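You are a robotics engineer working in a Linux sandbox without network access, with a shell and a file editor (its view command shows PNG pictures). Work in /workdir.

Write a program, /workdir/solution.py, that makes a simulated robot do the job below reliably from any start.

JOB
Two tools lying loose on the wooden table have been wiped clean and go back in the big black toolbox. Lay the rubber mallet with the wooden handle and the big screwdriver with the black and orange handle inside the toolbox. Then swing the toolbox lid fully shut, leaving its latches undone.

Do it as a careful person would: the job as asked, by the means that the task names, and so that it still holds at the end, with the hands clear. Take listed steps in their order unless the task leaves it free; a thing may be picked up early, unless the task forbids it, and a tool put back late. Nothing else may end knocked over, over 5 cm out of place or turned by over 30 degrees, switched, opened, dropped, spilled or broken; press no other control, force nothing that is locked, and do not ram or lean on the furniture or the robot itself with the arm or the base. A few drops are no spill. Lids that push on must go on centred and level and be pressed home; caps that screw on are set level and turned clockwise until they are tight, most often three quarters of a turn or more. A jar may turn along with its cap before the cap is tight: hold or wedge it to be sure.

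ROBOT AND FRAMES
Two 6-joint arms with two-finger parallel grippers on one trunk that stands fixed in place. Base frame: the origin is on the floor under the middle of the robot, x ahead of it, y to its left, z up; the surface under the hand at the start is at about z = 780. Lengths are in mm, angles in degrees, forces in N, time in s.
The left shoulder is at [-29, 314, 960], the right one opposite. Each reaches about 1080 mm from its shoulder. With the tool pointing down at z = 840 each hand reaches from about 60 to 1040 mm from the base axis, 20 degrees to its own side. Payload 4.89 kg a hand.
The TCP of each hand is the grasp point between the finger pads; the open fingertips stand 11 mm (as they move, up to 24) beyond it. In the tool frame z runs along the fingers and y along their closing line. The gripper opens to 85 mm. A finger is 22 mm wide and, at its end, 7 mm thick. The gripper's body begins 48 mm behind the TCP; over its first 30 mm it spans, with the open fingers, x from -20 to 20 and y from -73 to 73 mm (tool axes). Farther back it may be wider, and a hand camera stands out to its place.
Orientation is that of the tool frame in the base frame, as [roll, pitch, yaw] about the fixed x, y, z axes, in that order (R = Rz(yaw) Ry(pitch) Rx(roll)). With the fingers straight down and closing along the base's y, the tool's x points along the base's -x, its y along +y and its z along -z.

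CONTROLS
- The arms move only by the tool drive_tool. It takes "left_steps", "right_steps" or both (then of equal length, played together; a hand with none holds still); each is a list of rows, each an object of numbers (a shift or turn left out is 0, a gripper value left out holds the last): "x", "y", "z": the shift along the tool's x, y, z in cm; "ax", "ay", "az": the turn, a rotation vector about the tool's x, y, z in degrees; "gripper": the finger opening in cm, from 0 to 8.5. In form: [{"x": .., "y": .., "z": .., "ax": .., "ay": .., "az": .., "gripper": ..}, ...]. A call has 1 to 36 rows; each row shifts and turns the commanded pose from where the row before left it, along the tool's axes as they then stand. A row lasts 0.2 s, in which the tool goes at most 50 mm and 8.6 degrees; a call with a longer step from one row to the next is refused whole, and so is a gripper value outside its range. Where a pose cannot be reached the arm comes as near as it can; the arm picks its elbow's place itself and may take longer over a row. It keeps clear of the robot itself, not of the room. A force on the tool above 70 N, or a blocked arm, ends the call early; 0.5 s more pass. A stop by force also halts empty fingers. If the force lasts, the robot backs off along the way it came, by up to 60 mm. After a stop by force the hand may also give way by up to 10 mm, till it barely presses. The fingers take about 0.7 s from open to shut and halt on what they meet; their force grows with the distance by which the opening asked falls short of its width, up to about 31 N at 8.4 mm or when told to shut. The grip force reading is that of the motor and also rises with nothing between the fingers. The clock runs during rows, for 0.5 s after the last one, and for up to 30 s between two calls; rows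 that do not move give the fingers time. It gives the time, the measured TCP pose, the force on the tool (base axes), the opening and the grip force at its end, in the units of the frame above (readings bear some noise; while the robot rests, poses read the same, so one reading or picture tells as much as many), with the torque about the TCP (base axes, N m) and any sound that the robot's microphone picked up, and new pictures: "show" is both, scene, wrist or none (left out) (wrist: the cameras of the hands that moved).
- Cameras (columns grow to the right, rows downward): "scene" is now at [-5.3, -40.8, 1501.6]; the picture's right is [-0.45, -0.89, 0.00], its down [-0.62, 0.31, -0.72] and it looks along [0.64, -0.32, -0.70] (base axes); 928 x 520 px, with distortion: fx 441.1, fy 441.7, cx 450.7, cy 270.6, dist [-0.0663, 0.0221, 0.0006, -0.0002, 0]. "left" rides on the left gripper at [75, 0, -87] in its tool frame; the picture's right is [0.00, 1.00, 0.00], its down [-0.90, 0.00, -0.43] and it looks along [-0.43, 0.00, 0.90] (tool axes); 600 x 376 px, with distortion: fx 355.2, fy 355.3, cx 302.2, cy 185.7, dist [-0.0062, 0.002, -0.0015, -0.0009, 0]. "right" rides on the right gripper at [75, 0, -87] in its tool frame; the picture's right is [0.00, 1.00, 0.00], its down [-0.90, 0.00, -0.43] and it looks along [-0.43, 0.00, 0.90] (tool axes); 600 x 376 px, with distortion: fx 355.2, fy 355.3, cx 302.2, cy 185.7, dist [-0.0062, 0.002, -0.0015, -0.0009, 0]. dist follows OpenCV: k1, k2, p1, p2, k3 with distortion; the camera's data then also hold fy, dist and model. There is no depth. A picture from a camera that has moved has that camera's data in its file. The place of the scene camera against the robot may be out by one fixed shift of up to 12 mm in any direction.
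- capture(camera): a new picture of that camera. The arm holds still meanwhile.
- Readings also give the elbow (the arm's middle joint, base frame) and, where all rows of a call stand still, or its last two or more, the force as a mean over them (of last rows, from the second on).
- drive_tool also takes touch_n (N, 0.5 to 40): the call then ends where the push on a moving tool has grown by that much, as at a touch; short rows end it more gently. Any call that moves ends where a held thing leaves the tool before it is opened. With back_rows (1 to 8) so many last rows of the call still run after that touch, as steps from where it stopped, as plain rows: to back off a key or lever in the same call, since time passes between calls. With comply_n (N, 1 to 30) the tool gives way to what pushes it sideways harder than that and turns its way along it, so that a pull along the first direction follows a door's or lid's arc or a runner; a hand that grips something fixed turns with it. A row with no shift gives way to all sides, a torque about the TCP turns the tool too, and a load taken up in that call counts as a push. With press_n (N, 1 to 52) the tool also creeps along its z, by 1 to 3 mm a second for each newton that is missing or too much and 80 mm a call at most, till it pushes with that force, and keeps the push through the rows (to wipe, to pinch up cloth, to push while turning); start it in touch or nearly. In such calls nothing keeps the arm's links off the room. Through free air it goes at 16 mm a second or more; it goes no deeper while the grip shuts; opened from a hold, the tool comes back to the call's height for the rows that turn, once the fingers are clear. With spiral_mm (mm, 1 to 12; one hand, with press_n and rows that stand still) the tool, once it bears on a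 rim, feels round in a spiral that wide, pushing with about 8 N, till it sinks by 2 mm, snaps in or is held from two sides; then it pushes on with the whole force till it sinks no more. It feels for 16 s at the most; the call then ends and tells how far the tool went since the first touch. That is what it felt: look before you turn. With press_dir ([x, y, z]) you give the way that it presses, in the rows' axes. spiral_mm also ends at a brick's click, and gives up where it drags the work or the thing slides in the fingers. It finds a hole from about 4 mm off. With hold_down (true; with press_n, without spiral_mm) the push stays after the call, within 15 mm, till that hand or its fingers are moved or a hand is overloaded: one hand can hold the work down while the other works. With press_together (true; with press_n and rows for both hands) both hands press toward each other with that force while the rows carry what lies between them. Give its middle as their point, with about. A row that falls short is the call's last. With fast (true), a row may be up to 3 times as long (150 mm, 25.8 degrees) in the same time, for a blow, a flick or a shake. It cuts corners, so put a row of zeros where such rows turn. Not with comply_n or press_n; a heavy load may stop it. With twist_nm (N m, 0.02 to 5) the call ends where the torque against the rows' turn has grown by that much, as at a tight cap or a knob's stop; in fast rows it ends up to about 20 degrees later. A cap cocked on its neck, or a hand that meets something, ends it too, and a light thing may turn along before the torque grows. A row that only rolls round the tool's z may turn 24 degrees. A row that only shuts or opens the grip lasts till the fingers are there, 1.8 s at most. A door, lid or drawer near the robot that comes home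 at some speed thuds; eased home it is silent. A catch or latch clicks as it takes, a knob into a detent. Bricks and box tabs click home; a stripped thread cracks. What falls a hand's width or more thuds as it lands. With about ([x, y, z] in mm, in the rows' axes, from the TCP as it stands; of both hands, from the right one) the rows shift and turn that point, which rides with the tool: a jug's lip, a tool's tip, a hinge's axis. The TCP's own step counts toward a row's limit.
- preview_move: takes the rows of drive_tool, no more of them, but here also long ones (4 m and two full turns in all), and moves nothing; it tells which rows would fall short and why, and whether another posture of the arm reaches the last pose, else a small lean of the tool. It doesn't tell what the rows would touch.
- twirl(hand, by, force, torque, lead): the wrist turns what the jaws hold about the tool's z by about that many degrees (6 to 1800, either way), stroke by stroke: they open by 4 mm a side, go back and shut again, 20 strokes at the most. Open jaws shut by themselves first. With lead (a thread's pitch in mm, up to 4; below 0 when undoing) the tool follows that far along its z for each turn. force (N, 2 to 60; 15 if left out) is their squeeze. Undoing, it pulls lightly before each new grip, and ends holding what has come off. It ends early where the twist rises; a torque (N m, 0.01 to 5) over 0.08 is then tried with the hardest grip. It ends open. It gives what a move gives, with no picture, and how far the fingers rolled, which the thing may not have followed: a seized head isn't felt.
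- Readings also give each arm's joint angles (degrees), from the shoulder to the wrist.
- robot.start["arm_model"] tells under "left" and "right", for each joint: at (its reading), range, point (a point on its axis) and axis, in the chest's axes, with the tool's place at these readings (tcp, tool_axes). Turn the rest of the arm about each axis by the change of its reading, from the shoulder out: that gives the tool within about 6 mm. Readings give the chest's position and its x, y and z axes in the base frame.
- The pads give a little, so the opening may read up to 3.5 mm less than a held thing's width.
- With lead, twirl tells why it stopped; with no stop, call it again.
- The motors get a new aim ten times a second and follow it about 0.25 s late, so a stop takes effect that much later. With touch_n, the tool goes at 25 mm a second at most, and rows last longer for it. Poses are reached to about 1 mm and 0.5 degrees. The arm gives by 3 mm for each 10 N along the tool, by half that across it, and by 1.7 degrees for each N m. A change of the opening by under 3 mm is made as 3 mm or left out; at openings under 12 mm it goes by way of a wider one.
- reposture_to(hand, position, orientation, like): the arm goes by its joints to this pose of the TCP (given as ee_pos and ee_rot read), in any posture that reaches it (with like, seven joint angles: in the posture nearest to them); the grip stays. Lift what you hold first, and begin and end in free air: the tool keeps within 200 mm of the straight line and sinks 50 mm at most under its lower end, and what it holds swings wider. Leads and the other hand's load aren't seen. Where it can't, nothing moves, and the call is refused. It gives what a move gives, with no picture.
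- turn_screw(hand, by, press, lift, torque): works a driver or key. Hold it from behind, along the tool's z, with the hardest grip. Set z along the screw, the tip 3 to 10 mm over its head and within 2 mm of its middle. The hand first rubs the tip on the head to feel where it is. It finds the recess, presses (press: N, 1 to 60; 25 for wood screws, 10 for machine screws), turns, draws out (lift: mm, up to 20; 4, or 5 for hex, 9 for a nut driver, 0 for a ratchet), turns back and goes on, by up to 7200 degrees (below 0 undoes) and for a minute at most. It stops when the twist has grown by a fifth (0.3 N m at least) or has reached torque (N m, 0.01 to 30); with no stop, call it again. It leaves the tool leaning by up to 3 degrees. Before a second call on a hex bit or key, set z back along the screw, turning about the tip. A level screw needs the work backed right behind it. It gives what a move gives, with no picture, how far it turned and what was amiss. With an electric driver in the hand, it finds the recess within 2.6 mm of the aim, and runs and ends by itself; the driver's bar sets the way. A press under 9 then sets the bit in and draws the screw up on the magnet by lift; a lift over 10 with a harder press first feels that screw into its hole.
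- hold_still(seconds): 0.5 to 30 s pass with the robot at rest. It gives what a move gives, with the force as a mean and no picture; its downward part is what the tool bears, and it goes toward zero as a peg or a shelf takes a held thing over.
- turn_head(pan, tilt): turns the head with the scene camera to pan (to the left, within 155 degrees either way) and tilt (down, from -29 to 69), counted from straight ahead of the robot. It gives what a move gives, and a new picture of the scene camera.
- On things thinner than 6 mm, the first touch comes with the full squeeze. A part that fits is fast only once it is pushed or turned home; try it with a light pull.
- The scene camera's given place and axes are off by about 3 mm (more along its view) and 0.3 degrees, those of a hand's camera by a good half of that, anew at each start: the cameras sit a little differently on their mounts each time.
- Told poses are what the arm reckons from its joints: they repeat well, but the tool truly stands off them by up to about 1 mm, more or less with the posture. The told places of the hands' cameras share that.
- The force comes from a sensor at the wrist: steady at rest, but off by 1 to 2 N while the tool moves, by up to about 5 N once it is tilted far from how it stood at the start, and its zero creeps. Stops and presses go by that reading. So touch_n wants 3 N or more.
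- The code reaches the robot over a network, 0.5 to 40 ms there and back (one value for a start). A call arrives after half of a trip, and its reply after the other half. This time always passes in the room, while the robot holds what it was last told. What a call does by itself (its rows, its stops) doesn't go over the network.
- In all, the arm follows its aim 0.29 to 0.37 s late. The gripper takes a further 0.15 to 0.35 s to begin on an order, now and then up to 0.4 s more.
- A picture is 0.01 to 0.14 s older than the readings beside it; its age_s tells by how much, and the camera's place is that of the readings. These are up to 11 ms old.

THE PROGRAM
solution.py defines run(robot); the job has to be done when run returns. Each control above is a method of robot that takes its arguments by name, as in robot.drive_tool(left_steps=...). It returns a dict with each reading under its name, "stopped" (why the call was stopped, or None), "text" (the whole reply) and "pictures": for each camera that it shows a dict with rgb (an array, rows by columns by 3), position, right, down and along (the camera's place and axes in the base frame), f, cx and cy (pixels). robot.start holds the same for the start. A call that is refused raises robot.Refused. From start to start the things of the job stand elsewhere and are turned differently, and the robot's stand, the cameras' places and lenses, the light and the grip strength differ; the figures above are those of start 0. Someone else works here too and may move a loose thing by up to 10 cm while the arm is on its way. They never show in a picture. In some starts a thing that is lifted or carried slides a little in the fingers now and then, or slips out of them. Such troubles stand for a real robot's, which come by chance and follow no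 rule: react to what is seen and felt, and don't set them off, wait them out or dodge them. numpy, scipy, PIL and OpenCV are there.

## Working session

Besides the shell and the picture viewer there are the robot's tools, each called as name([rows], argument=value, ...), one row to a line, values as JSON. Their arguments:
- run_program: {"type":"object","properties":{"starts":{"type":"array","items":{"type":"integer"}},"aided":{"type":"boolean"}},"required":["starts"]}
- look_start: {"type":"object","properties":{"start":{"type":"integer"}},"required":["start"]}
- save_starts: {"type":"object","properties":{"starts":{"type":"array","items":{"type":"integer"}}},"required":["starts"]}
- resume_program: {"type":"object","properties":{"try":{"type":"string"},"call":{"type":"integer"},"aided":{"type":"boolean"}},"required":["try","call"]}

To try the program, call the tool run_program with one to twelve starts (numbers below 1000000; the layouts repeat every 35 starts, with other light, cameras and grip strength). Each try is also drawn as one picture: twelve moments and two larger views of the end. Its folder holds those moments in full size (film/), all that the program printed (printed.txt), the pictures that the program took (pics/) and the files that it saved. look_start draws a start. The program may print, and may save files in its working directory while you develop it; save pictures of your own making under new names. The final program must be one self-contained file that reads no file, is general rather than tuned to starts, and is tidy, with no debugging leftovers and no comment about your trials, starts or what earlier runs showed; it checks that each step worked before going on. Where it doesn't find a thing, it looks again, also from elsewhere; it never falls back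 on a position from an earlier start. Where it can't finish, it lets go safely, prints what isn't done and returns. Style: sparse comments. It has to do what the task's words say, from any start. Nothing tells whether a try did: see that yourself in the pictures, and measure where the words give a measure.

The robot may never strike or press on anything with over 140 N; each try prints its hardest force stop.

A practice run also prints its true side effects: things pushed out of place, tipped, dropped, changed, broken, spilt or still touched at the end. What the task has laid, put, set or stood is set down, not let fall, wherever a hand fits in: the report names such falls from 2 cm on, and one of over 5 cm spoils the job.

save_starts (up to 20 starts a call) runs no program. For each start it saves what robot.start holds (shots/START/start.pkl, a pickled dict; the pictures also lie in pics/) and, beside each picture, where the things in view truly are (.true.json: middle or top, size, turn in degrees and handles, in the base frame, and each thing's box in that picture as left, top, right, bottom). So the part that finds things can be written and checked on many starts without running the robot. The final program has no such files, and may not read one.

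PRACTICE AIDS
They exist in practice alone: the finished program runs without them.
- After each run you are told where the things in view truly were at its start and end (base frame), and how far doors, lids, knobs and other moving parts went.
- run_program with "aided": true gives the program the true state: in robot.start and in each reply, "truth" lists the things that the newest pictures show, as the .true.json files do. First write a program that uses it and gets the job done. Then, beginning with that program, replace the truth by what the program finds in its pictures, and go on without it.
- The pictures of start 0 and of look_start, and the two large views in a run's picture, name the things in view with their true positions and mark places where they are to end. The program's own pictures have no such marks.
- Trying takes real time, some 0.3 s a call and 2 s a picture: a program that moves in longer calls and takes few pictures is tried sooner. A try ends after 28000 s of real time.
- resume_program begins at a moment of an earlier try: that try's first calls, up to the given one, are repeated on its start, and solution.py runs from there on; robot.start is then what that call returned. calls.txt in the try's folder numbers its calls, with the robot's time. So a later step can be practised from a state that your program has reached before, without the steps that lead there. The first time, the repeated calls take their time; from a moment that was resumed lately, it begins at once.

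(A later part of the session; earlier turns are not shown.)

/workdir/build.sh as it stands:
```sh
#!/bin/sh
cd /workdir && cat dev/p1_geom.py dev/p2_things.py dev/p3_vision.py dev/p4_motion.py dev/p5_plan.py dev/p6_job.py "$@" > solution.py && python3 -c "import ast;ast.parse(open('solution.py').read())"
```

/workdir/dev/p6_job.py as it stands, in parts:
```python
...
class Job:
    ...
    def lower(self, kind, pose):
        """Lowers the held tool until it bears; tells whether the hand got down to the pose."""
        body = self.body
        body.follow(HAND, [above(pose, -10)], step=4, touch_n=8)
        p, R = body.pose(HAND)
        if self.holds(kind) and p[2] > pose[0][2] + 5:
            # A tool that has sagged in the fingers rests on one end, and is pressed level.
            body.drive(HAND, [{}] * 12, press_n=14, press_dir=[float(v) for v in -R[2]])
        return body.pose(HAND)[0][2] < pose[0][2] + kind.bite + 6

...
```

```bash
cd /workdir && sed -i 's/# A tool that has sagged in the fingers rests on one end, and is pressed level./# A tool that has sagged in the fingers may rest on one end: press it level./' dev/p6_job.py && ./build.sh && python3 - <<'E'
import ast,re,collections
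s=open('solution.py').read(); t=ast.parse(s)
loads=collections.Counter(n.id for n in ast.walk(t) if isinstance(n,ast.Name) and isinstance(n.ctx,ast.Load))
loads.update(n.attr for n in ast.walk(t) if isinstance(n,ast.Attribute) and isinstance(n.ctx,ast.Load))
defs={n.name for n in ast.walk(t) if isinstance(n,(ast.FunctionDef,ast.ClassDef))}|{n.id for n in ast.walk(t) if isinstance(n,ast.Name) and isinstance(n.ctx,ast.Store)}|{n.attr for n in ast.walk(t) if isinstance(n,ast.Attribute) and isinstance(n.ctx,ast.Store)}|{a.arg for n in ast.walk(t) if isinstance(n,ast.arguments) for a in n.args}
print(sorted(d for d in defs if not loads[d]))
print(re.findall(r'open\(|pickle|truth|import .*',s))
E
sed -n 725,1036p solution.py
```

```text
['_', '__init__', 'run']
['import itertools', 'import namedtuple', 'import partial', 'import cv2', 'import numpy as np', 'import median_filter', 'import Rotation']
REST = {HAND: np.array([290.0, -400, 1345]), IDLE_HAND: np.array([330.0, 450, 1300])}
LOOKOUTS = [(300, -120), (320, -720), (330, 150), (560, -130), (520, -850)]
FAINT, LIKELY, SURE = 0.4, 0.5, 0.59
HEAD_TURNS = [(-25, 47), (5, 52), (-55, 52), (35, 45)]


def astride(box, angle, depth, slack=6.0):
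    """The open hand with the near end of the lid between its fingers, the lower one slack away from it."""
    rim = box.to_base(box.on_lid([-RIM_HALF[0], 230, 0], angle))
    z = box.axes @ turn(Y, 22) @ X
    x = unit(np.cross(z, box.axes @ turn(X, angle) @ Z))
    y = np.cross(z, x)
    return rim - (OPEN / 2 - slack) * y + (depth - fingertip(OPEN)) * z, np.stack([x, y, z], 1)


def look_poses(tool):
    """Poses from which the hand camera sees the whole tool from close by."""
    headings = sorted(tool.yaw + np.array([0, 180]), key=lambda h: abs(wrap(h - 180)))
    if tool.kind is MALLET:
        headings = [tool.yaw, tool.yaw + 180]
    for height, pitch in ((260, 0), (330, 0), (260, 20), (260, -20), (420, 0)):
        for heading in [*headings, tool.yaw + 90, tool.yaw - 90]:
            ahead = turn(Z, heading) @ X * (0.43 * height - 6 * pitch)
            yield np.array([tool.x, tool.y, TABLE + height]) + ahead, pointing_down(heading, pitch)


class Job:
    def __init__(self, robot):
        self.robot, self.body = robot, Body(robot)
        self.last_seen = {}
        self.floor = self.close_up = None
        self.stowed, self.lid_shut = set(), False

    def view(self, camera=HAND):
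        own_balls = np.r_[self.body.balls(HAND), self.body.balls(IDLE_HAND)]
        return View(self.robot.capture(camera=camera)["pictures"][camera], own_balls)

    def head_view(self, pan, tilt):
        self.robot.turn_head(pan=pan, tilt=tilt)
        return self.view("scene")

    def open_hand(self):
        if self.body.opening(HAND) < OPEN - 3:
            self.body.set_opening(HAND, OPEN)

    def stand_back(self):
        headroom = 150 if self.body.box else 430
        for hand in (IDLE_HAND, HAND, IDLE_HAND):
            self.body.travel(hand, (REST[hand], pointing_down()), headroom)
        self.open_hand()

    def over_box(self):
        """A picture from above the box's near end, or None if the hand cannot get there."""
        box = self.body.box
        if self.body.travel(HAND, (box.to_base([-330, 0, RIM + 300]), pointing_down(180 + box.yaw))):
            self.open_hand()
            return self.view()
        return None

    def measure_box(self):
        """Updates the box's place; returns the picture, or None if it shows no open box."""
        view = self.over_box()
        if view is None:
            return None
        quality, box = refine_box(view, self.body.box)
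        if quality < 0.7:
            return None
        self.body.box, self.floor = box, self.floor or Floor(view, box)
        return view

    def find_box(self):
        """Finds the box from afar and measures it; returns the pictures taken from afar."""
        for pan, tilt in HEAD_TURNS:
            self.stand_back()
            views = [self.head_view(pan, tilt), self.view()]
            quality, box = find_box(views[0])
            if quality > 0.35:
                self.body.box = box
                if self.measure_box():
                    return views
        raise GiveUp("the open toolbox was not found")

    def look_in_box(self):
        view = self.measure_box()
        if view is None:
            self.find_box()
            view = self.view()
        return view

    def surveys(self):
        """Fresh pictures of the table, from one place after another."""
        self.stand_back()
        yield [self.view(), self.head_view(*HEAD_TURNS[0])]
        yield [self.look_in_box()]
        for x, y in LOOKOUTS:
            if self.body.travel(HAND, (np.array([x, y, TABLE + 480]), pointing_down())):
                yield [self.view(), self.view("scene")]
        self.stand_back()
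        for pan, tilt in HEAD_TURNS[1:]:
            yield [self.head_view(pan, tilt)]

    def guesses(self, views, kind, least=LIKELY):
        found = [s for view in views for s in sightings(view, kind, self.body.box) if s[0] > least]
        return [tool for _, tool in sorted(found, key=lambda s: -s[0])]

    def inspect(self, tool):
        """The tool as a close look at the place shows it, or None."""
        poses = look_poses(tool)
        for _ in range(4):
            if not any(self.body.travel(HAND, pose) for pose in poses):
                break
            self.open_hand()
            self.close_up = self.view()
            quality, found = (sightings(self.close_up, tool.kind, self.body.box) or [(0, tool)])[0]
            moved = found.shift_from(tool) > 45
            if quality < (LIKELY if moved else FAINT):
                break
            if moved:
                tool, poses = found, look_poses(found)
            elif quality > SURE:
                return found
        return None

    def locate(self, kind):
        hint = self.last_seen.get(kind.name)
        tool = hint and self.inspect(hint)
        tried, surveys = [], self.surveys()
        while tool is None:
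            views = next(surveys, None)
            if views is None:
                raise GiveUp(f"the {kind.name} was not found")
            for guess in self.guesses(views, kind):
                if tool is None and all(guess.shift_from(other) > 45 for other in tried):
                    tried.append(guess)
                    tool = self.inspect(guess)
        self.last_seen[kind.name] = tool
        return tool

    def take(self, tool, pose, watch):
        """Closes the fingers round the tool, unless it has gone from its place or something is in the way."""
        def in_place(least):
            return not watch or likeness(self.close_up, self.view(), tool) > least

        body = self.body
        body.set_opening(HAND, JAW)
        if not body.travel(HAND, above(pose, HOVER)) or not in_place(0.77):
            return False
        body.follow(HAND, [above(pose, CLEAR), pose], step=5, touch_n=8)
        if body.is_at(HAND, pose, 7) and in_place(0.5):
            body.set_opening(HAND, 0)
            if self.holds(tool.kind):
                return True
            body.set_opening(HAND, JAW)
        body.rise(HAND)
        return False

    def holds(self, kind):
        return abs(self.body.opening(HAND) - kind.width) < 8 and self.body.readings[HAND + "_grasp_force"] > 6

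    def lower(self, kind, pose):
        """Lowers the held tool until it bears; tells whether the hand got down to the pose."""
        body = self.body
        body.follow(HAND, [above(pose, -10)], step=4, touch_n=8)
        p, R = body.pose(HAND)
        if self.holds(kind) and p[2] > pose[0][2] + 5:
            # A tool that has sagged in the fingers may rest on one end: press it level.
            body.drive(HAND, [{}] * 12, press_n=14, press_dir=[float(v) for v in -R[2]])
        return body.pose(HAND)[0][2] < pose[0][2] + kind.bite + 6

    def bring(self, kind, plan):
        """Carries the held tool to its place and lets go; if the way is blocked, puts it back where it lay."""
        body = self.body
        legs = ((plan.carry[:1], {"step": 15}), (plan.carry[1:-1], {"step": 32}),
                (plan.carry[-1:], {"step": 8, "touch_n": 10}))
        arrived = not any(body.follow(HAND, poses, **how) or not self.holds(kind) for poses, how in legs if poses)
        laid = arrived and self.lower(kind, plan.place)
        if laid:
            self.last_seen[kind.name] = plan.goal
        elif self.holds(kind):
            if not body.retrace(HAND, plan.carry):
                self.lower(kind, plan.pick)
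            elif self.holds(kind):
                raise Stuck(f"the way is blocked with the {kind.name} in hand")
        else:
            print(f"The {kind.name} slipped out of the fingers.")
            del self.last_seen[kind.name]
        body.set_opening(HAND, LET_GO)
        body.rise(HAND)
        return laid

    def lies_in_box(self, view, kind):
        inside = [tool for tool in self.guesses([view], kind, SURE) if self.body.box.covers(tool.balls[:, :3])]
        if inside:
            self.last_seen[kind.name] = inside[0]
        return bool(inside)

    def choose_plan(self, tool, failed):
        others = [other.balls for name, other in self.last_seen.items() if name != tool.kind.name]
        others = np.concatenate(others) if others else None
        plans = Planner(self.body, tool, free_places(tool.kind, self.body.box, self.floor, others), others).plans()
        plan = next(plans, None)
        if plan and failed.count(plan.grasp) > 1:
            plan = next((p for p in plans if all(p.grasp[:3] != grasp[:3] for grasp in failed)), plan)
        return plan

    def stow(self, kind):
        laid = kind.name in self.stowed
        self.stowed.discard(kind.name)
        before, failed = None, []
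        for _ in range(8):
            tool = self.locate(kind)
            if before is None or tool.shift_from(before) > 6:
                failed = []
            inside = self.body.box.covers(tool.balls[:, :3])
            plan = None if inside and (laid or len(failed) > 2) else self.choose_plan(tool, failed)
            if plan is None:
                if inside:
                    break
                raise GiveUp(f"the {kind.name} lies where the hand cannot take it")
            laid = False
            if self.take(tool, plan.pick, watch=not failed):
                laid = self.bring(kind, plan)
                view = self.look_in_box()
                if laid and self.lies_in_box(view, kind):
                    break
            before, failed = tool, failed + [plan.grasp]
        else:
            raise GiveUp(f"the {kind.name} could not be laid down")
        self.stowed.add(kind.name)

    def swing_lid(self, force):
        """Leads the lid down between the fingers and draws them out just short of shut."""
        body, box = self.body, self.body.box
        if not body.travel(HAND, astride(box, box.lid, -110)):
            return False
        quality, angle = lid_angle(self.view(), box)
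        if quality < 0.4:
            return False
        box.lid = angle
        way_in = [astride(box, angle, depth) for depth in (-110, -25, 40)]
        arc = [astride(box, a, np.interp(a, [8, 70], [15, 40]), np.interp(a, [8, 70], [0, 6]))
               for a in np.linspace(angle, 8, 27)]
        if (body.follow(HAND, way_in[:2]) or body.follow(HAND, way_in[2:], step=5, touch_n=6)
                or body.follow(HAND, arc, step=5, touch_n=force)):
            body.retrace(HAND, way_in + arc)
            return False
        body.follow(HAND, [astride(box, a, depth, 0) for a, depth in ((5, 12), (3.6, 8), (2.7, 3), (2.7, -10))], step=2)
        p, R = body.pose(HAND)
        body.follow(HAND, [(p - 30 * box.axes[:, 0] + 130 * Z, R)])
        return True

    def lid_is_home(self):
        """Feels the height of the lid's top, pressing it lightly where it stands proud."""
        body, box = self.body, self.body.box
        box.lid = 0.0
        top = box.to_base([-265, 55, RIM + LID_DEPTH + fingertip(20)]), pointing_down(180 + box.yaw)
        body.set_opening(HAND, 20)
        home = False
        if body.travel(HAND, above(top, HOVER)):
            for force in (8, 25):
                if not home and body.follow(HAND, [above(top, -8)], step=4, touch_n=force):
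                    home = abs(body.pose(HAND)[0][2] - top[0][2]) < 3.5
            body.rise(HAND)
        return home

    def shut_lid(self):
        for force in (20, 30, 40):
            if self.swing_lid(force) and self.measure_box() is None:
                self.lid_shut = self.lid_is_home()
                return
            self.look_in_box()

    def work(self):
        views = self.find_box()
        for kind in TOOLS:
            for guess in self.guesses(views, kind)[:1]:
                self.last_seen[kind.name] = guess
        missing = TOOLS
        for _ in range(2):
            for kind in missing:
                try:
                    self.stow(kind)
                except GiveUp as trouble:
                    print(f"Trouble: {trouble}.")
            view = self.look_in_box()
            missing = [kind for kind in TOOLS if kind.name not in self.stowed or not self.lies_in_box(view, kind)]
            if not missing:
                break
        if len(self.stowed) == len(TOOLS):
            self.shut_lid()

    def withdraw(self):
        """Sets down whatever the hand still holds and takes it clear."""
        body = self.body
        if any(self.holds(kind) for kind in TOOLS):
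            p, R = body.pose(HAND)
            body.follow(HAND, [(p + Z * (TABLE + 25 - p[2]), R)], step=5, touch_n=8)
            body.set_opening(HAND, LET_GO)
            body.rise(HAND)
        self.stand_back()


def run(robot):
    job = Job(robot)
    for step in (job.work, job.withdraw):
        try:
            step()
        except (GiveUp, Stuck, robot.Refused) as trouble:
            print(f"Trouble: {trouble}.")
    undone = [f"the {kind.name} is not in the toolbox" for kind in TOOLS if kind.name not in job.stowed]
    undone += [] if job.lid_shut else ["the lid is not shut"]
    print("Not done: " + "; ".join(undone) + "." if undone else "Both tools lie in the toolbox and its lid is shut.")
```

```bash
cd /workdir && wc -l solution.py && python3 -c "import ast;ast.parse(open('solution.py').read())" && grep -n "open(" solution.py; ls runs | tail -5
```

```text
1036 solution.py
013_start81
013_start82
013_start83
013_start84
013_start85
```

run_program(starts=[20,21,22,23,24,25,26,27,28,29,30,31])

```text
start 20: the program ran to its end; ended at 149 s after 59 calls; force stops 0; side effects: none; picture: runs/014_start20/film.png
truly, at the start (base frame, mm): rubber mallet middle [380.0, -599.0, 802.0], turned 90.0 degrees; toolbox top [900.0, -396.0, 784.0], turned 90.0 degrees; black and orange flat screwdriver middle [327.0, -114.0, 792.0], turned -146.0 degrees; toolbox lid middle [900.0, -643.0, 1046.0], turned to 112.0 degrees (shut 0.0, open 112.0)
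truly, at the end (base frame, mm): rubber mallet middle [783.0, -355.0, 806.0], turned -180.0 degrees; black and orange flat screwdriver middle [757.0, -431.0, 797.0], turned -180.0 degrees; toolbox lid middle [900.0, -396.0, 983.0], turned to -0.0 degrees (shut 0.0, open 112.0)
truly, parts that move: toolbox lid turns from 0 (shut) to 112 (open) degrees: 112 at the start, -0 to 112 on the way, -0 at the end; chair-end toolbox latch turns from 0 (shut) to 165 (open) degrees: 165 at the start, 165 to 165 on the way, 165 at the end; bit case lid turns from 0 (shut) to 100 (open) degrees: -0 at the start, -0 to -0 on the way, -0 at the end; bit case clasp turns from 0 (shut) to 85 (open) degrees: 0 at the start, 0 to 0 on the way, 0 at the end; combination pliers arm turns from 0 (shut) to 38 (open) degrees: 0 at the start, 0 to 0 on the way, 0 at the end; front-end toolbox latch turns from 0 (shut) to 165 (open) degrees: 165 at the start, 165 to 165 on the way, 165 at the end; carrying handle turns from 0 (shut) to 90 (open) degrees: -0 at the start, -0 to -0 on the way, -0 at the end
Both tools lie in the toolbox and its lid is shut.

start 21: the program ran to its end; ended at 145 s after 59 calls; force stops 0; side effects: none; picture: runs/014_start21/film.png
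truly, at the start (base frame, mm): rubber mallet middle [438.0, -482.0, 802.0], turned 96.0 degrees; toolbox top [900.0, -446.0, 784.0], turned 90.0 degrees; black and orange flat screwdriver middle [384.0, 63.0, 792.0], turned 89.0 degrees; toolbox lid middle [900.0, -693.0, 1046.0], turned to 112.0 degrees (shut 0.0, open 112.0)
truly, at the end (base frame, mm): rubber mallet middle [781.0, -407.0, 806.0], turned -180.0 degrees; toolbox top [900.0, -446.0, 784.0], turned 90.0 degrees; black and orange flat screwdriver middle [801.0, -481.0, 797.0], turned -1.0 degrees; toolbox lid middle [900.0, -446.0, 983.0], turned to -0.0 degrees (shut 0.0, open 112.0)
truly, parts that move: toolbox lid turns from 0 (shut) to 112 (open) degrees: 112 at the start, -0 to 112 on the way, -0 at the end; chair-end toolbox latch turns from 0 (shut) to 165 (open) degrees: 165 at the start, 165 to 165 on the way, 165 at the end; bit case lid turns from 0 (shut) to 100 (open) degrees: -0 at the start, -0 to -0 on the way, -0 at the end; bit case clasp turns from 0 (shut) to 85 (open) degrees: 0 at the start, 0 to 0 on the way, 0 at the end; carrying handle turns from 0 (shut) to 90 (open) degrees: -0 at the start, -0 to -0 on the way, -0 at the end
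Both tools lie in the toolbox and its lid is shut.

start 22: the program ran to its end; ended at 155 s after 59 calls; force stops 0; side effects: none; picture: runs/014_start22/film.png
truly, at the start (base frame, mm): rubber mallet middle [486.0, -754.0, 802.0], turned 139.0 degrees; toolbox top [900.0, -446.0, 784.0], turned 90.0 degrees; black and orange flat screwdriver middle [269.0, -89.0, 792.0], turned -118.0 degrees; toolbox lid middle [900.0, -693.0, 1046.0], turned to 112.0 degrees (shut 0.0, open 112.0)
truly, at the end (base frame, mm): rubber mallet middle [782.0, -407.0, 806.0], turned 180.0 degrees; black and orange flat screwdriver middle [781.0, -480.0, 797.0], turned -179.0 degrees; toolbox lid middle [900.0, -445.0, 983.0], turned to -0.0 degrees (shut 0.0, open 112.0)
truly, parts that move: toolbox lid turns from 0 (shut) to 112 (open) degrees: 112 at the start, -0 to 112 on the way, -0 at the end; chair-end toolbox latch turns from 0 (shut) to 165 (open) degrees: 165 at the start, 165 to 165 on the way, 165 at the end; bit case lid turns from 0 (shut) to 100 (open) degrees: -0 at the start, -0 to -0 on the way, -0 at the end; bit case clasp turns from 0 (shut) to 85 (open) degrees: 0 at the start, 0 to 0 on the way, 0 at the end; combination pliers arm turns from 0 (shut) to 38 (open) degrees: 0 at the start, 0 to 0 on the way, 0 at the end; front-end toolbox latch turns from 0 (shut) to 165 (open) degrees: 165 at the start, 165 to 165 on the way, 165 at the end; carrying handle turns from 0 (shut) to 90 (open) degrees: -0 at the start, -0 to -0 on the way, -0 at the end
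Both tools lie in the toolbox and its lid is shut.

start 23: the program ran to its end; ended at 152 s after 60 calls; force stops 0; side effects: none; picture: runs/014_start23/film.png
truly, at the start (base frame, mm): rubber mallet middle [440.0, -453.0, 802.0], turned -82.0 degrees; toolbox top [900.0, -396.0, 784.0], turned 90.0 degrees; black and orange flat screwdriver middle [300.0, -67.0, 792.0], turned 53.0 degrees; toolbox lid middle [900.0, -643.0, 1046.0], turned to 112.0 degrees (shut 0.0, open 112.0)
truly, at the end (base frame, mm): rubber mallet middle [783.0, -356.0, 806.0], turned 180.0 degrees; black and orange flat screwdriver middle [801.0, -431.0, 797.0], turned 0.0 degrees; toolbox lid middle [900.0, -395.0, 983.0], turned to -0.0 degrees (shut 0.0, open 112.0)
truly, parts that move: toolbox lid turns from 0 (shut) to 112 (open) degrees: 112 at the start, -0 to 112 on the way, -0 at the end; chair-end toolbox latch turns from 0 (shut) to 165 (open) degrees: 165 at the start, 165 to 165 on the way, 165 at the end; bit case lid turns from 0 (shut) to 100 (open) degrees: -0 at the start, -0 to -0 on the way, -0 at the end; bit case clasp turns from 0 (shut) to 85 (open) degrees: 0 at the start, 0 to 0 on the way, 0 at the end; carrying handle turns from 0 (shut) to 90 (open) degrees: -0 at the start, -0 to -0 on the way, -0 at the end
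Both tools lie in the toolbox and its lid is shut.

start 24: the program ran to its end; ended at 153 s after 59 calls; force stops 0; side effects: none; picture: runs/014_start24/film.png
truly, at the start (base frame, mm): rubber mallet middle [380.0, -699.0, 802.0], turned 90.0 degrees; toolbox top [900.0, -496.0, 784.0], turned 90.0 degrees; black and orange flat screwdriver middle [289.0, -144.0, 792.0], turned 99.0 degrees; toolbox lid middle [900.0, -743.0, 1046.0], turned to 112.0 degrees (shut 0.0, open 112.0)
truly, at the end (base frame, mm): rubber mallet middle [782.0, -459.0, 806.0], turned -180.0 degrees; black and orange flat screwdriver middle [789.0, -532.0, 797.0], turned -180.0 degrees; toolbox lid middle [900.0, -495.0, 983.0], turned to -0.0 degrees (shut 0.0, open 112.0)
truly, parts that move: toolbox lid turns from 0 (shut) to 112 (open) degrees: 112 at the start, -0 to 112 on the way, -0 at the end; chair-end toolbox latch turns from 0 (shut) to 165 (open) degrees: 165 at the start, 165 to 165 on the way, 165 at the end; bit case lid turns from 0 (shut) to 100 (open) degrees: -0 at the start, -0 to -0 on the way, -0 at the end; bit case clasp turns from 0 (shut) to 85 (open) degrees: 0 at the start, 0 to 0 on the way, 0 at the end; front-end toolbox latch turns from 0 (shut) to 165 (open) degrees: 165 at the start, 165 to 165 on the way, 165 at the end; combination pliers arm turns from 0 (shut) to 38 (open) degrees: 0 at the start, 0 to 0 on the way, 0 at the end; carrying handle turns from 0 (shut) to 90 (open) degrees: -0 at the start, -0 to -0 on the way, -0 at the end
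Both tools lie in the toolbox and its lid is shut.

start 25: the program ran to its end; ended at 150 s after 59 calls; force stops 0; side effects: none; picture: runs/014_start25/film.png
truly, at the start (base frame, mm): rubber mallet middle [380.0, -649.0, 802.0], turned 90.0 degrees; toolbox top [900.0, -446.0, 784.0], turned 90.0 degrees; black and orange flat screwdriver middle [361.0, -232.0, 792.0], turned -93.0 degrees; toolbox lid middle [900.0, -693.0, 1046.0], turned to 112.0 degrees (shut 0.0, open 112.0)
truly, at the end (base frame, mm): rubber mallet middle [782.0, -405.0, 806.0], turned -180.0 degrees; black and orange flat screwdriver middle [736.0, -479.0, 797.0], turned -179.0 degrees; toolbox lid middle [900.0, -446.0, 983.0], turned to -0.0 degrees (shut 0.0, open 112.0)
truly, parts that move: toolbox lid turns from 0 (shut) to 112 (open) degrees: 112 at the start, -0 to 112 on the way, -0 at the end; chair-end toolbox latch turns from 0 (shut) to 165 (open) degrees: 165 at the start, 165 to 165 on the way, 165 at the end; bit case lid turns from 0 (shut) to 100 (open) degrees: -0 at the start, -0 to -0 on the way, -0 at the end; bit case clasp turns from 0 (shut) to 85 (open) degrees: 0 at the start, 0 to 0 on the way, 0 at the end; combination pliers arm turns from 0 (shut) to 38 (open) degrees: 0 at the start, 0 to 0 on the way, 0 at the end; carrying handle turns from 0 (shut) to 90 (open) degrees: -0 at the start, -0 to -0 on the way, -0 at the end
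Both tools lie in the toolbox and its lid is shut.

start 26: the program ran to its end; ended at 153 s after 60 calls; force stops 0; side effects: none; picture: runs/014_start26/film.png
truly, at the start (base frame, mm): rubber mallet middle [380.0, -699.0, 802.0], turned 90.0 degrees; toolbox top [900.0, -496.0, 784.0], turned 90.0 degrees; black and orange flat screwdriver middle [335.0, -243.0, 792.0], turned -73.0 degrees; toolbox lid middle [900.0, -743.0, 1046.0], turned to 112.0 degrees (shut 0.0, open 112.0)
truly, at the end (base frame, mm): toolbox top [900.0, -495.0, 784.0], turned 90.0 degrees; black and orange flat screwdriver middle [813.0, -534.0, 797.0], turned -1.0 degrees; toolbox lid middle [900.0, -495.0, 983.0], turned to -0.0 degrees (shut 0.0, open 112.0)
truly, parts that move: toolbox lid turns from 0 (shut) to 112 (open) degrees: 112 at the start, -0 to 112 on the way, -0 at the end; chair-end toolbox latch turns from 0 (shut) to 165 (open) degrees: 165 at the start, 165 to 165 on the way, 165 at the end; bit case lid turns from 0 (shut) to 100 (open) degrees: -0 at the start, -0 to -0 on the way, -0 at the end; bit case clasp turns from 0 (shut) to 85 (open) degrees: 0 at the start, 0 to 0 on the way, 0 at the end; carrying handle turns from 0 (shut) to 90 (open) degrees: -0 at the start, -0 to -0 on the way, -0 at the end
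Both tools lie in the toolbox and its lid is shut.

start 27: the program ran to its end; ended at 147 s after 59 calls; force stops 0; side effects: none; picture: runs/014_start27/film.png
truly, at the start (base frame, mm): rubber mallet middle [442.0, -667.0, 802.0], turned 84.0 degrees; toolbox top [900.0, -446.0, 784.0], turned 90.0 degrees; black and orange flat screwdriver middle [320.0, -200.0, 792.0], turned -167.0 degrees; toolbox lid middle [900.0, -693.0, 1046.0], turned to 112.0 degrees (shut 0.0, open 112.0)
truly, at the end (base frame, mm): rubber mallet middle [781.0, -406.0, 806.0], turned -180.0 degrees; toolbox top [900.0, -445.0, 784.0], turned 90.0 degrees; black and orange flat screwdriver middle [786.0, -482.0, 797.0], turned -180.0 degrees; toolbox lid middle [900.0, -445.0, 983.0], turned to -0.0 degrees (shut 0.0, open 112.0)
truly, parts that move: toolbox lid turns from 0 (shut) to 112 (open) degrees: 112 at the start, -0 to 112 on the way, -0 at the end; chair-end toolbox latch turns from 0 (shut) to 165 (open) degrees: 165 at the start, 165 to 165 on the way, 165 at the end; bit case lid turns from 0 (shut) to 100 (open) degrees: -0 at the start, -0 to -0 on the way, -0 at the end; bit case clasp turns from 0 (shut) to 85 (open) degrees: 0 at the start, 0 to 0 on the way, 0 at the end; front-end toolbox latch turns from 0 (shut) to 165 (open) degrees: 165 at the start, 165 to 165 on the way, 165 at the end; combination pliers arm turns from 0 (shut) to 38 (open) degrees: 0 at the start, 0 to 0 on the way, 0 at the end; carrying handle turns from 0 (shut) to 90 (open) degrees: -0 at the start, -0 to -0 on the way, -0 at the end
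Both tools lie in the toolbox and its lid is shut.

start 28: the program ran to its end; ended at 304 s after 77 calls; force stops 0; side effects: none; picture: runs/014_start28/film.png
truly, at the start (base frame, mm): rubber mallet middle [528.0, -767.0, 802.0], turned 164.0 degrees; toolbox top [900.0, -496.0, 784.0], turned 90.0 degrees; black and orange flat screwdriver middle [247.0, -134.0, 792.0], turned 119.0 degrees; toolbox lid middle [900.0, -743.0, 1046.0], turned to 112.0 degrees (shut 0.0, open 112.0)
truly, at the end (base frame, mm): rubber mallet middle [775.0, -485.0, 806.0], turned 1.0 degrees; black and orange flat screwdriver middle [739.0, -551.0, 797.0], turned 179.0 degrees; toolbox lid middle [900.0, -496.0, 983.0], turned to -0.0 degrees (shut 0.0, open 112.0)
truly, parts that move: toolbox lid turns from 0 (shut) to 112 (open) degrees: 112 at the start, -0 to 112 on the way, -0 at the end; chair-end toolbox latch turns from 0 (shut) to 165 (open) degrees: 165 at the start, 165 to 165 on the way, 165 at the end; bit case lid turns from 0 (shut) to 100 (open) degrees: -0 at the start, -0 to -0 on the way, -0 at the end; bit case clasp turns from 0 (shut) to 85 (open) degrees: 0 at the start, 0 to 0 on the way, 0 at the end; combination pliers arm turns from 0 (shut) to 38 (open) degrees: 0 at the start, 0 to 0 on the way, 0 at the end; front-end toolbox latch turns from 0 (shut) to 165 (open) degrees: 165 at the start, 165 to 165 on the way, 165 at the end; large ratchet lever turns from -25 (shut) to 25 (open) degrees: 25 at the start, 25 to 25 on the way, 25 at the end; carrying handle turns from 0 (shut) to 90 (open) degrees: -0 at the start, -0 to -0 on the way, -0 at the end
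Both tools lie in the toolbox and its lid is shut.

start 29: the program ran to its end; ended at 152 s after 59 calls; force stops 0; side effects: none; picture: runs/014_start29/film.png
truly, at the start (base frame, mm): rubber mallet middle [482.0, -685.0, 802.0], turned 170.0 degrees; toolbox top [900.0, -446.0, 784.0], turned 90.0 degrees; black and orange flat screwdriver middle [330.0, -20.0, 792.0], turned 120.0 degrees; toolbox lid middle [900.0, -693.0, 1046.0], turned to 112.0 degrees (shut 0.0, open 112.0)
truly, at the end (base frame, mm): rubber mallet middle [781.0, -407.0, 806.0], turned -180.0 degrees; toolbox top [900.0, -446.0, 784.0], turned 90.0 degrees; black and orange flat screwdriver middle [755.0, -482.0, 797.0], turned -179.0 degrees; toolbox lid middle [900.0, -446.0, 983.0], turned to -0.0 degrees (shut 0.0, open 112.0)
truly, parts that move: toolbox lid turns from 0 (shut) to 112 (open) degrees: 112 at the start, -0 to 112 on the way, -0 at the end; chair-end toolbox latch turns from 0 (shut) to 165 (open) degrees: 165 at the start, 165 to 165 on the way, 165 at the end; bit case lid turns from 0 (shut) to 100 (open) degrees: -0 at the start, -0 to -0 on the way, -0 at the end; bit case clasp turns from 0 (shut) to 85 (open) degrees: 0 at the start, 0 to 0 on the way, 0 at the end; combination pliers arm turns from 0 (shut) to 38 (open) degrees: 0 at the start, 0 to 0 on the way, 0 at the end; front-end toolbox latch turns from 0 (shut) to 165 (open) degrees: 165 at the start, 165 to 165 on the way, 165 at the end; carrying handle turns from 0 (shut) to 90 (open) degrees: -0 at the start, -0 to -0 on the way, -0 at the end
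Both tools lie in the toolbox and its lid is shut.

start 30: the program ran to its end; ended at 151 s after 60 calls; force stops 0; side effects: none; picture: runs/014_start30/film.png
truly, at the start (base frame, mm): rubber mallet middle [430.0, -649.0, 802.0], turned 90.0 degrees; toolbox top [950.0, -446.0, 784.0], turned 90.0 degrees; black and orange flat screwdriver middle [379.0, -203.0, 792.0], turned -41.0 degrees; toolbox lid middle [950.0, -693.0, 1046.0], turned to 112.0 degrees (shut 0.0, open 112.0)
truly, at the end (base frame, mm): rubber mallet middle [832.0, -405.0, 806.0], turned 180.0 degrees; black and orange flat screwdriver middle [852.0, -483.0, 797.0], turned 0.0 degrees; toolbox lid middle [950.0, -445.0, 983.0], turned to -0.0 degrees (shut 0.0, open 112.0)
truly, parts that move: toolbox lid turns from 0 (shut) to 112 (open) degrees: 112 at the start, -0 to 112 on the way, -0 at the end; chair-end toolbox latch turns from 0 (shut) to 165 (open) degrees: 165 at the start, 165 to 165 on the way, 165 at the end; bit case lid turns from 0 (shut) to 100 (open) degrees: -0 at the start, -0 to -0 on the way, -0 at the end; bit case clasp turns from 0 (shut) to 85 (open) degrees: 0 at the start, 0 to 0 on the way, 0 at the end; carrying handle turns from 0 (shut) to 90 (open) degrees: -0 at the start, -0 to -0 on the way, -0 at the end
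Both tools lie in the toolbox and its lid is shut.

start 31: the program ran to its end; ended at 149 s after 59 calls; force stops 0; side effects: none; picture: runs/014_start31/film.png
truly, at the start (base frame, mm): rubber mallet middle [460.0, -496.0, 802.0], turned 95.0 degrees; toolbox top [900.0, -446.0, 784.0], turned 90.0 degrees; black and orange flat screwdriver middle [332.0, -186.0, 792.0], turned -8.0 degrees; toolbox lid middle [900.0, -693.0, 1046.0], turned to 112.0 degrees (shut 0.0, open 112.0)
truly, at the end (base frame, mm): rubber mallet middle [781.0, -411.0, 806.0], turned 180.0 degrees; toolbox top [900.0, -446.0, 784.0], turned 90.0 degrees; black and orange flat screwdriver middle [810.0, -484.0, 797.0], turned 0.0 degrees; toolbox lid middle [900.0, -446.0, 983.0], turned to -0.0 degrees (shut 0.0, open 112.0)
truly, parts that move: toolbox lid turns from 0 (shut) to 112 (open) degrees: 112 at the start, -0 to 112 on the way, -0 at the end; chair-end toolbox latch turns from 0 (shut) to 165 (open) degrees: 165 at the start, 165 to 165 on the way, 165 at the end; bit case lid turns from 0 (shut) to 100 (open) degrees: -0 at the start, -0 to -0 on the way, -0 at the end; bit case clasp turns from 0 (shut) to 85 (open) degrees: 0 at the start, 0 to 0 on the way, 0 at the end; carrying handle turns from 0 (shut) to 90 (open) degrees: -0 at the start, -0 to -0 on the way, -0 at the end
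Both tools lie in the toolbox and its lid is shut.
```

View /workdir/runs/014_start26/film.png

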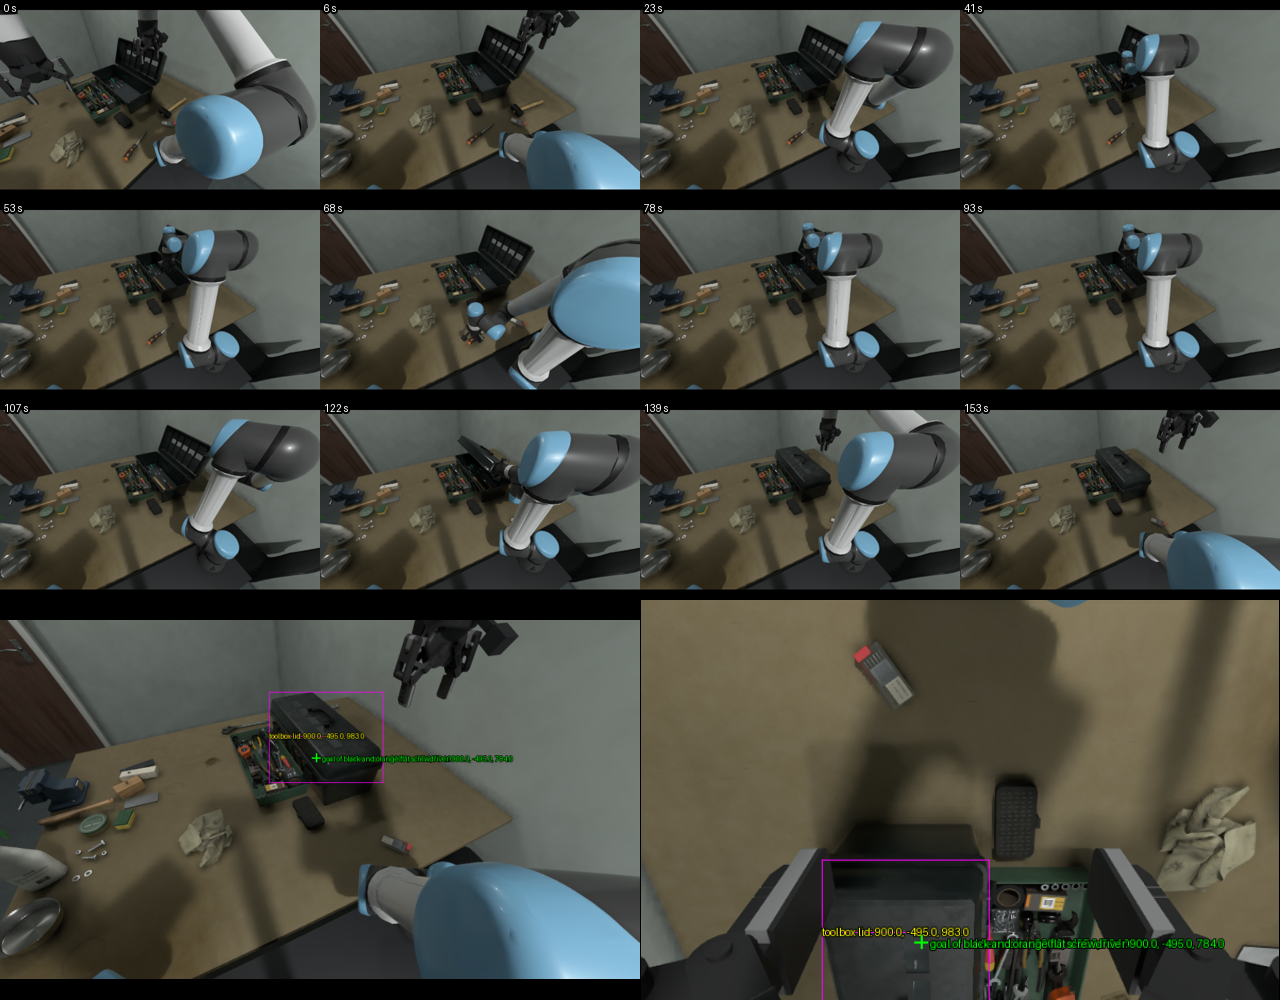

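View /workdir/runs/014_start28/film.png

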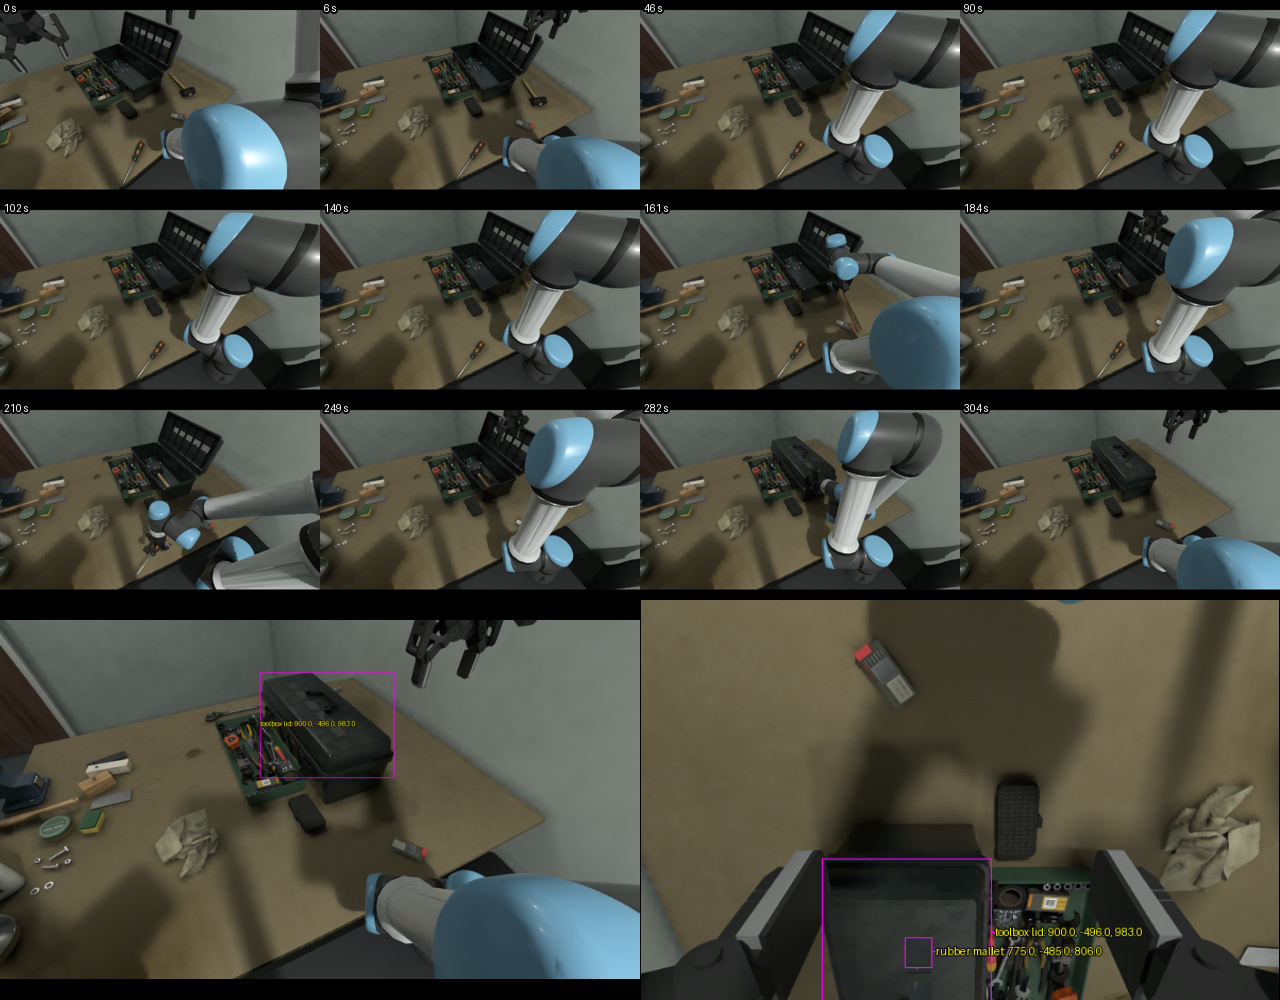

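```bash
cd /workdir && ls runs/014_start26/pics | grep png; cat runs/014_start28/calls.txt; ls runs/014_start28/pics | grep png
```

```text
000_left.png
000_right.png
000_scene.png
003_scene.png
004_scene.png
005_right.png
007_right.png
010_right.png
013_right.png
016_right.png
031_right.png
034_right.png
037_right.png
040_right.png
053_right.png
054_right.png
057_right.png
070_right.png
1 3.3 s drive_tool
2 4.8 s drive_tool
3 6.0 s turn_head
4 6.0 s capture
5 6.0 s capture
6 9.1 s drive_tool
7 9.1 s capture
8 14.5 s drive_tool
9 14.5 s capture
10 46.0 s drive_tool
11 51.7 s drive_tool
12 51.7 s capture
13 57.4 s drive_tool
14 58.8 s drive_tool
15 58.9 s capture
16 90.1 s drive_tool
17 95.8 s drive_tool
18 98.6 s drive_tool
19 101.7 s drive_tool
20 107.3 s drive_tool
21 108.6 s drive_tool
22 108.6 s capture
23 140.1 s drive_tool
24 145.8 s drive_tool
25 149.6 s drive_tool
26 151.7 s drive_tool
27 153.6 s drive_tool
28 161.3 s drive_tool
29 165.9 s drive_tool
30 173.2 s drive_tool
31 176.7 s drive_tool
32 178.0 s drive_tool
33 181.1 s drive_tool
34 183.9 s drive_tool
35 185.4 s drive_tool
36 185.4 s capture
37 192.0 s drive_tool
38 192.0 s capture
39 197.4 s drive_tool
40 197.4 s capture
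41 199.2 s drive_tool
42 201.5 s drive_tool
43 201.5 s capture
44 205.6 s drive_tool
45 205.6 s capture
46 207.7 s drive_tool
47 209.6 s drive_tool
48 215.7 s drive_tool
49 223.0 s drive_tool
50 226.7 s drive_tool
51 228.2 s drive_tool
52 231.3 s drive_tool
53 233.9 s drive_tool
54 235.4 s drive_tool
55 235.4 s capture
56 235.7 s capture
57 242.4 s drive_tool
58 242.4 s capture
59 248.6 s drive_tool
60 248.6 s capture
61 252.5 s drive_tool
62 252.5 s capture
63 254.2 s drive_tool
64 257.9 s drive_tool
65 265.4 s drive_tool
66 272.8 s drive_tool
67 277.7 s drive_tool
68 282.4 s drive_tool
69 284.2 s drive_tool
70 288.1 s drive_tool
71 288.1 s capture
72 290.1 s drive_tool
73 291.9 s drive_tool
74 296.8 s drive_tool
75 299.9 s drive_tool
76 302.8 s drive_tool
77 304.4 s drive_tool
000_left.png
000_right.png
000_scene.png
003_scene.png
004_scene.png
005_right.png
007_right.png
010_right.png
015_right.png
019_right.png
030_right.png
049_right.png
051_right.png
054_right.png
057_right.png
059_right.png
072_right.png
073_right.png
075_right.png
078_right.png
080_right.png
091_right.png
```

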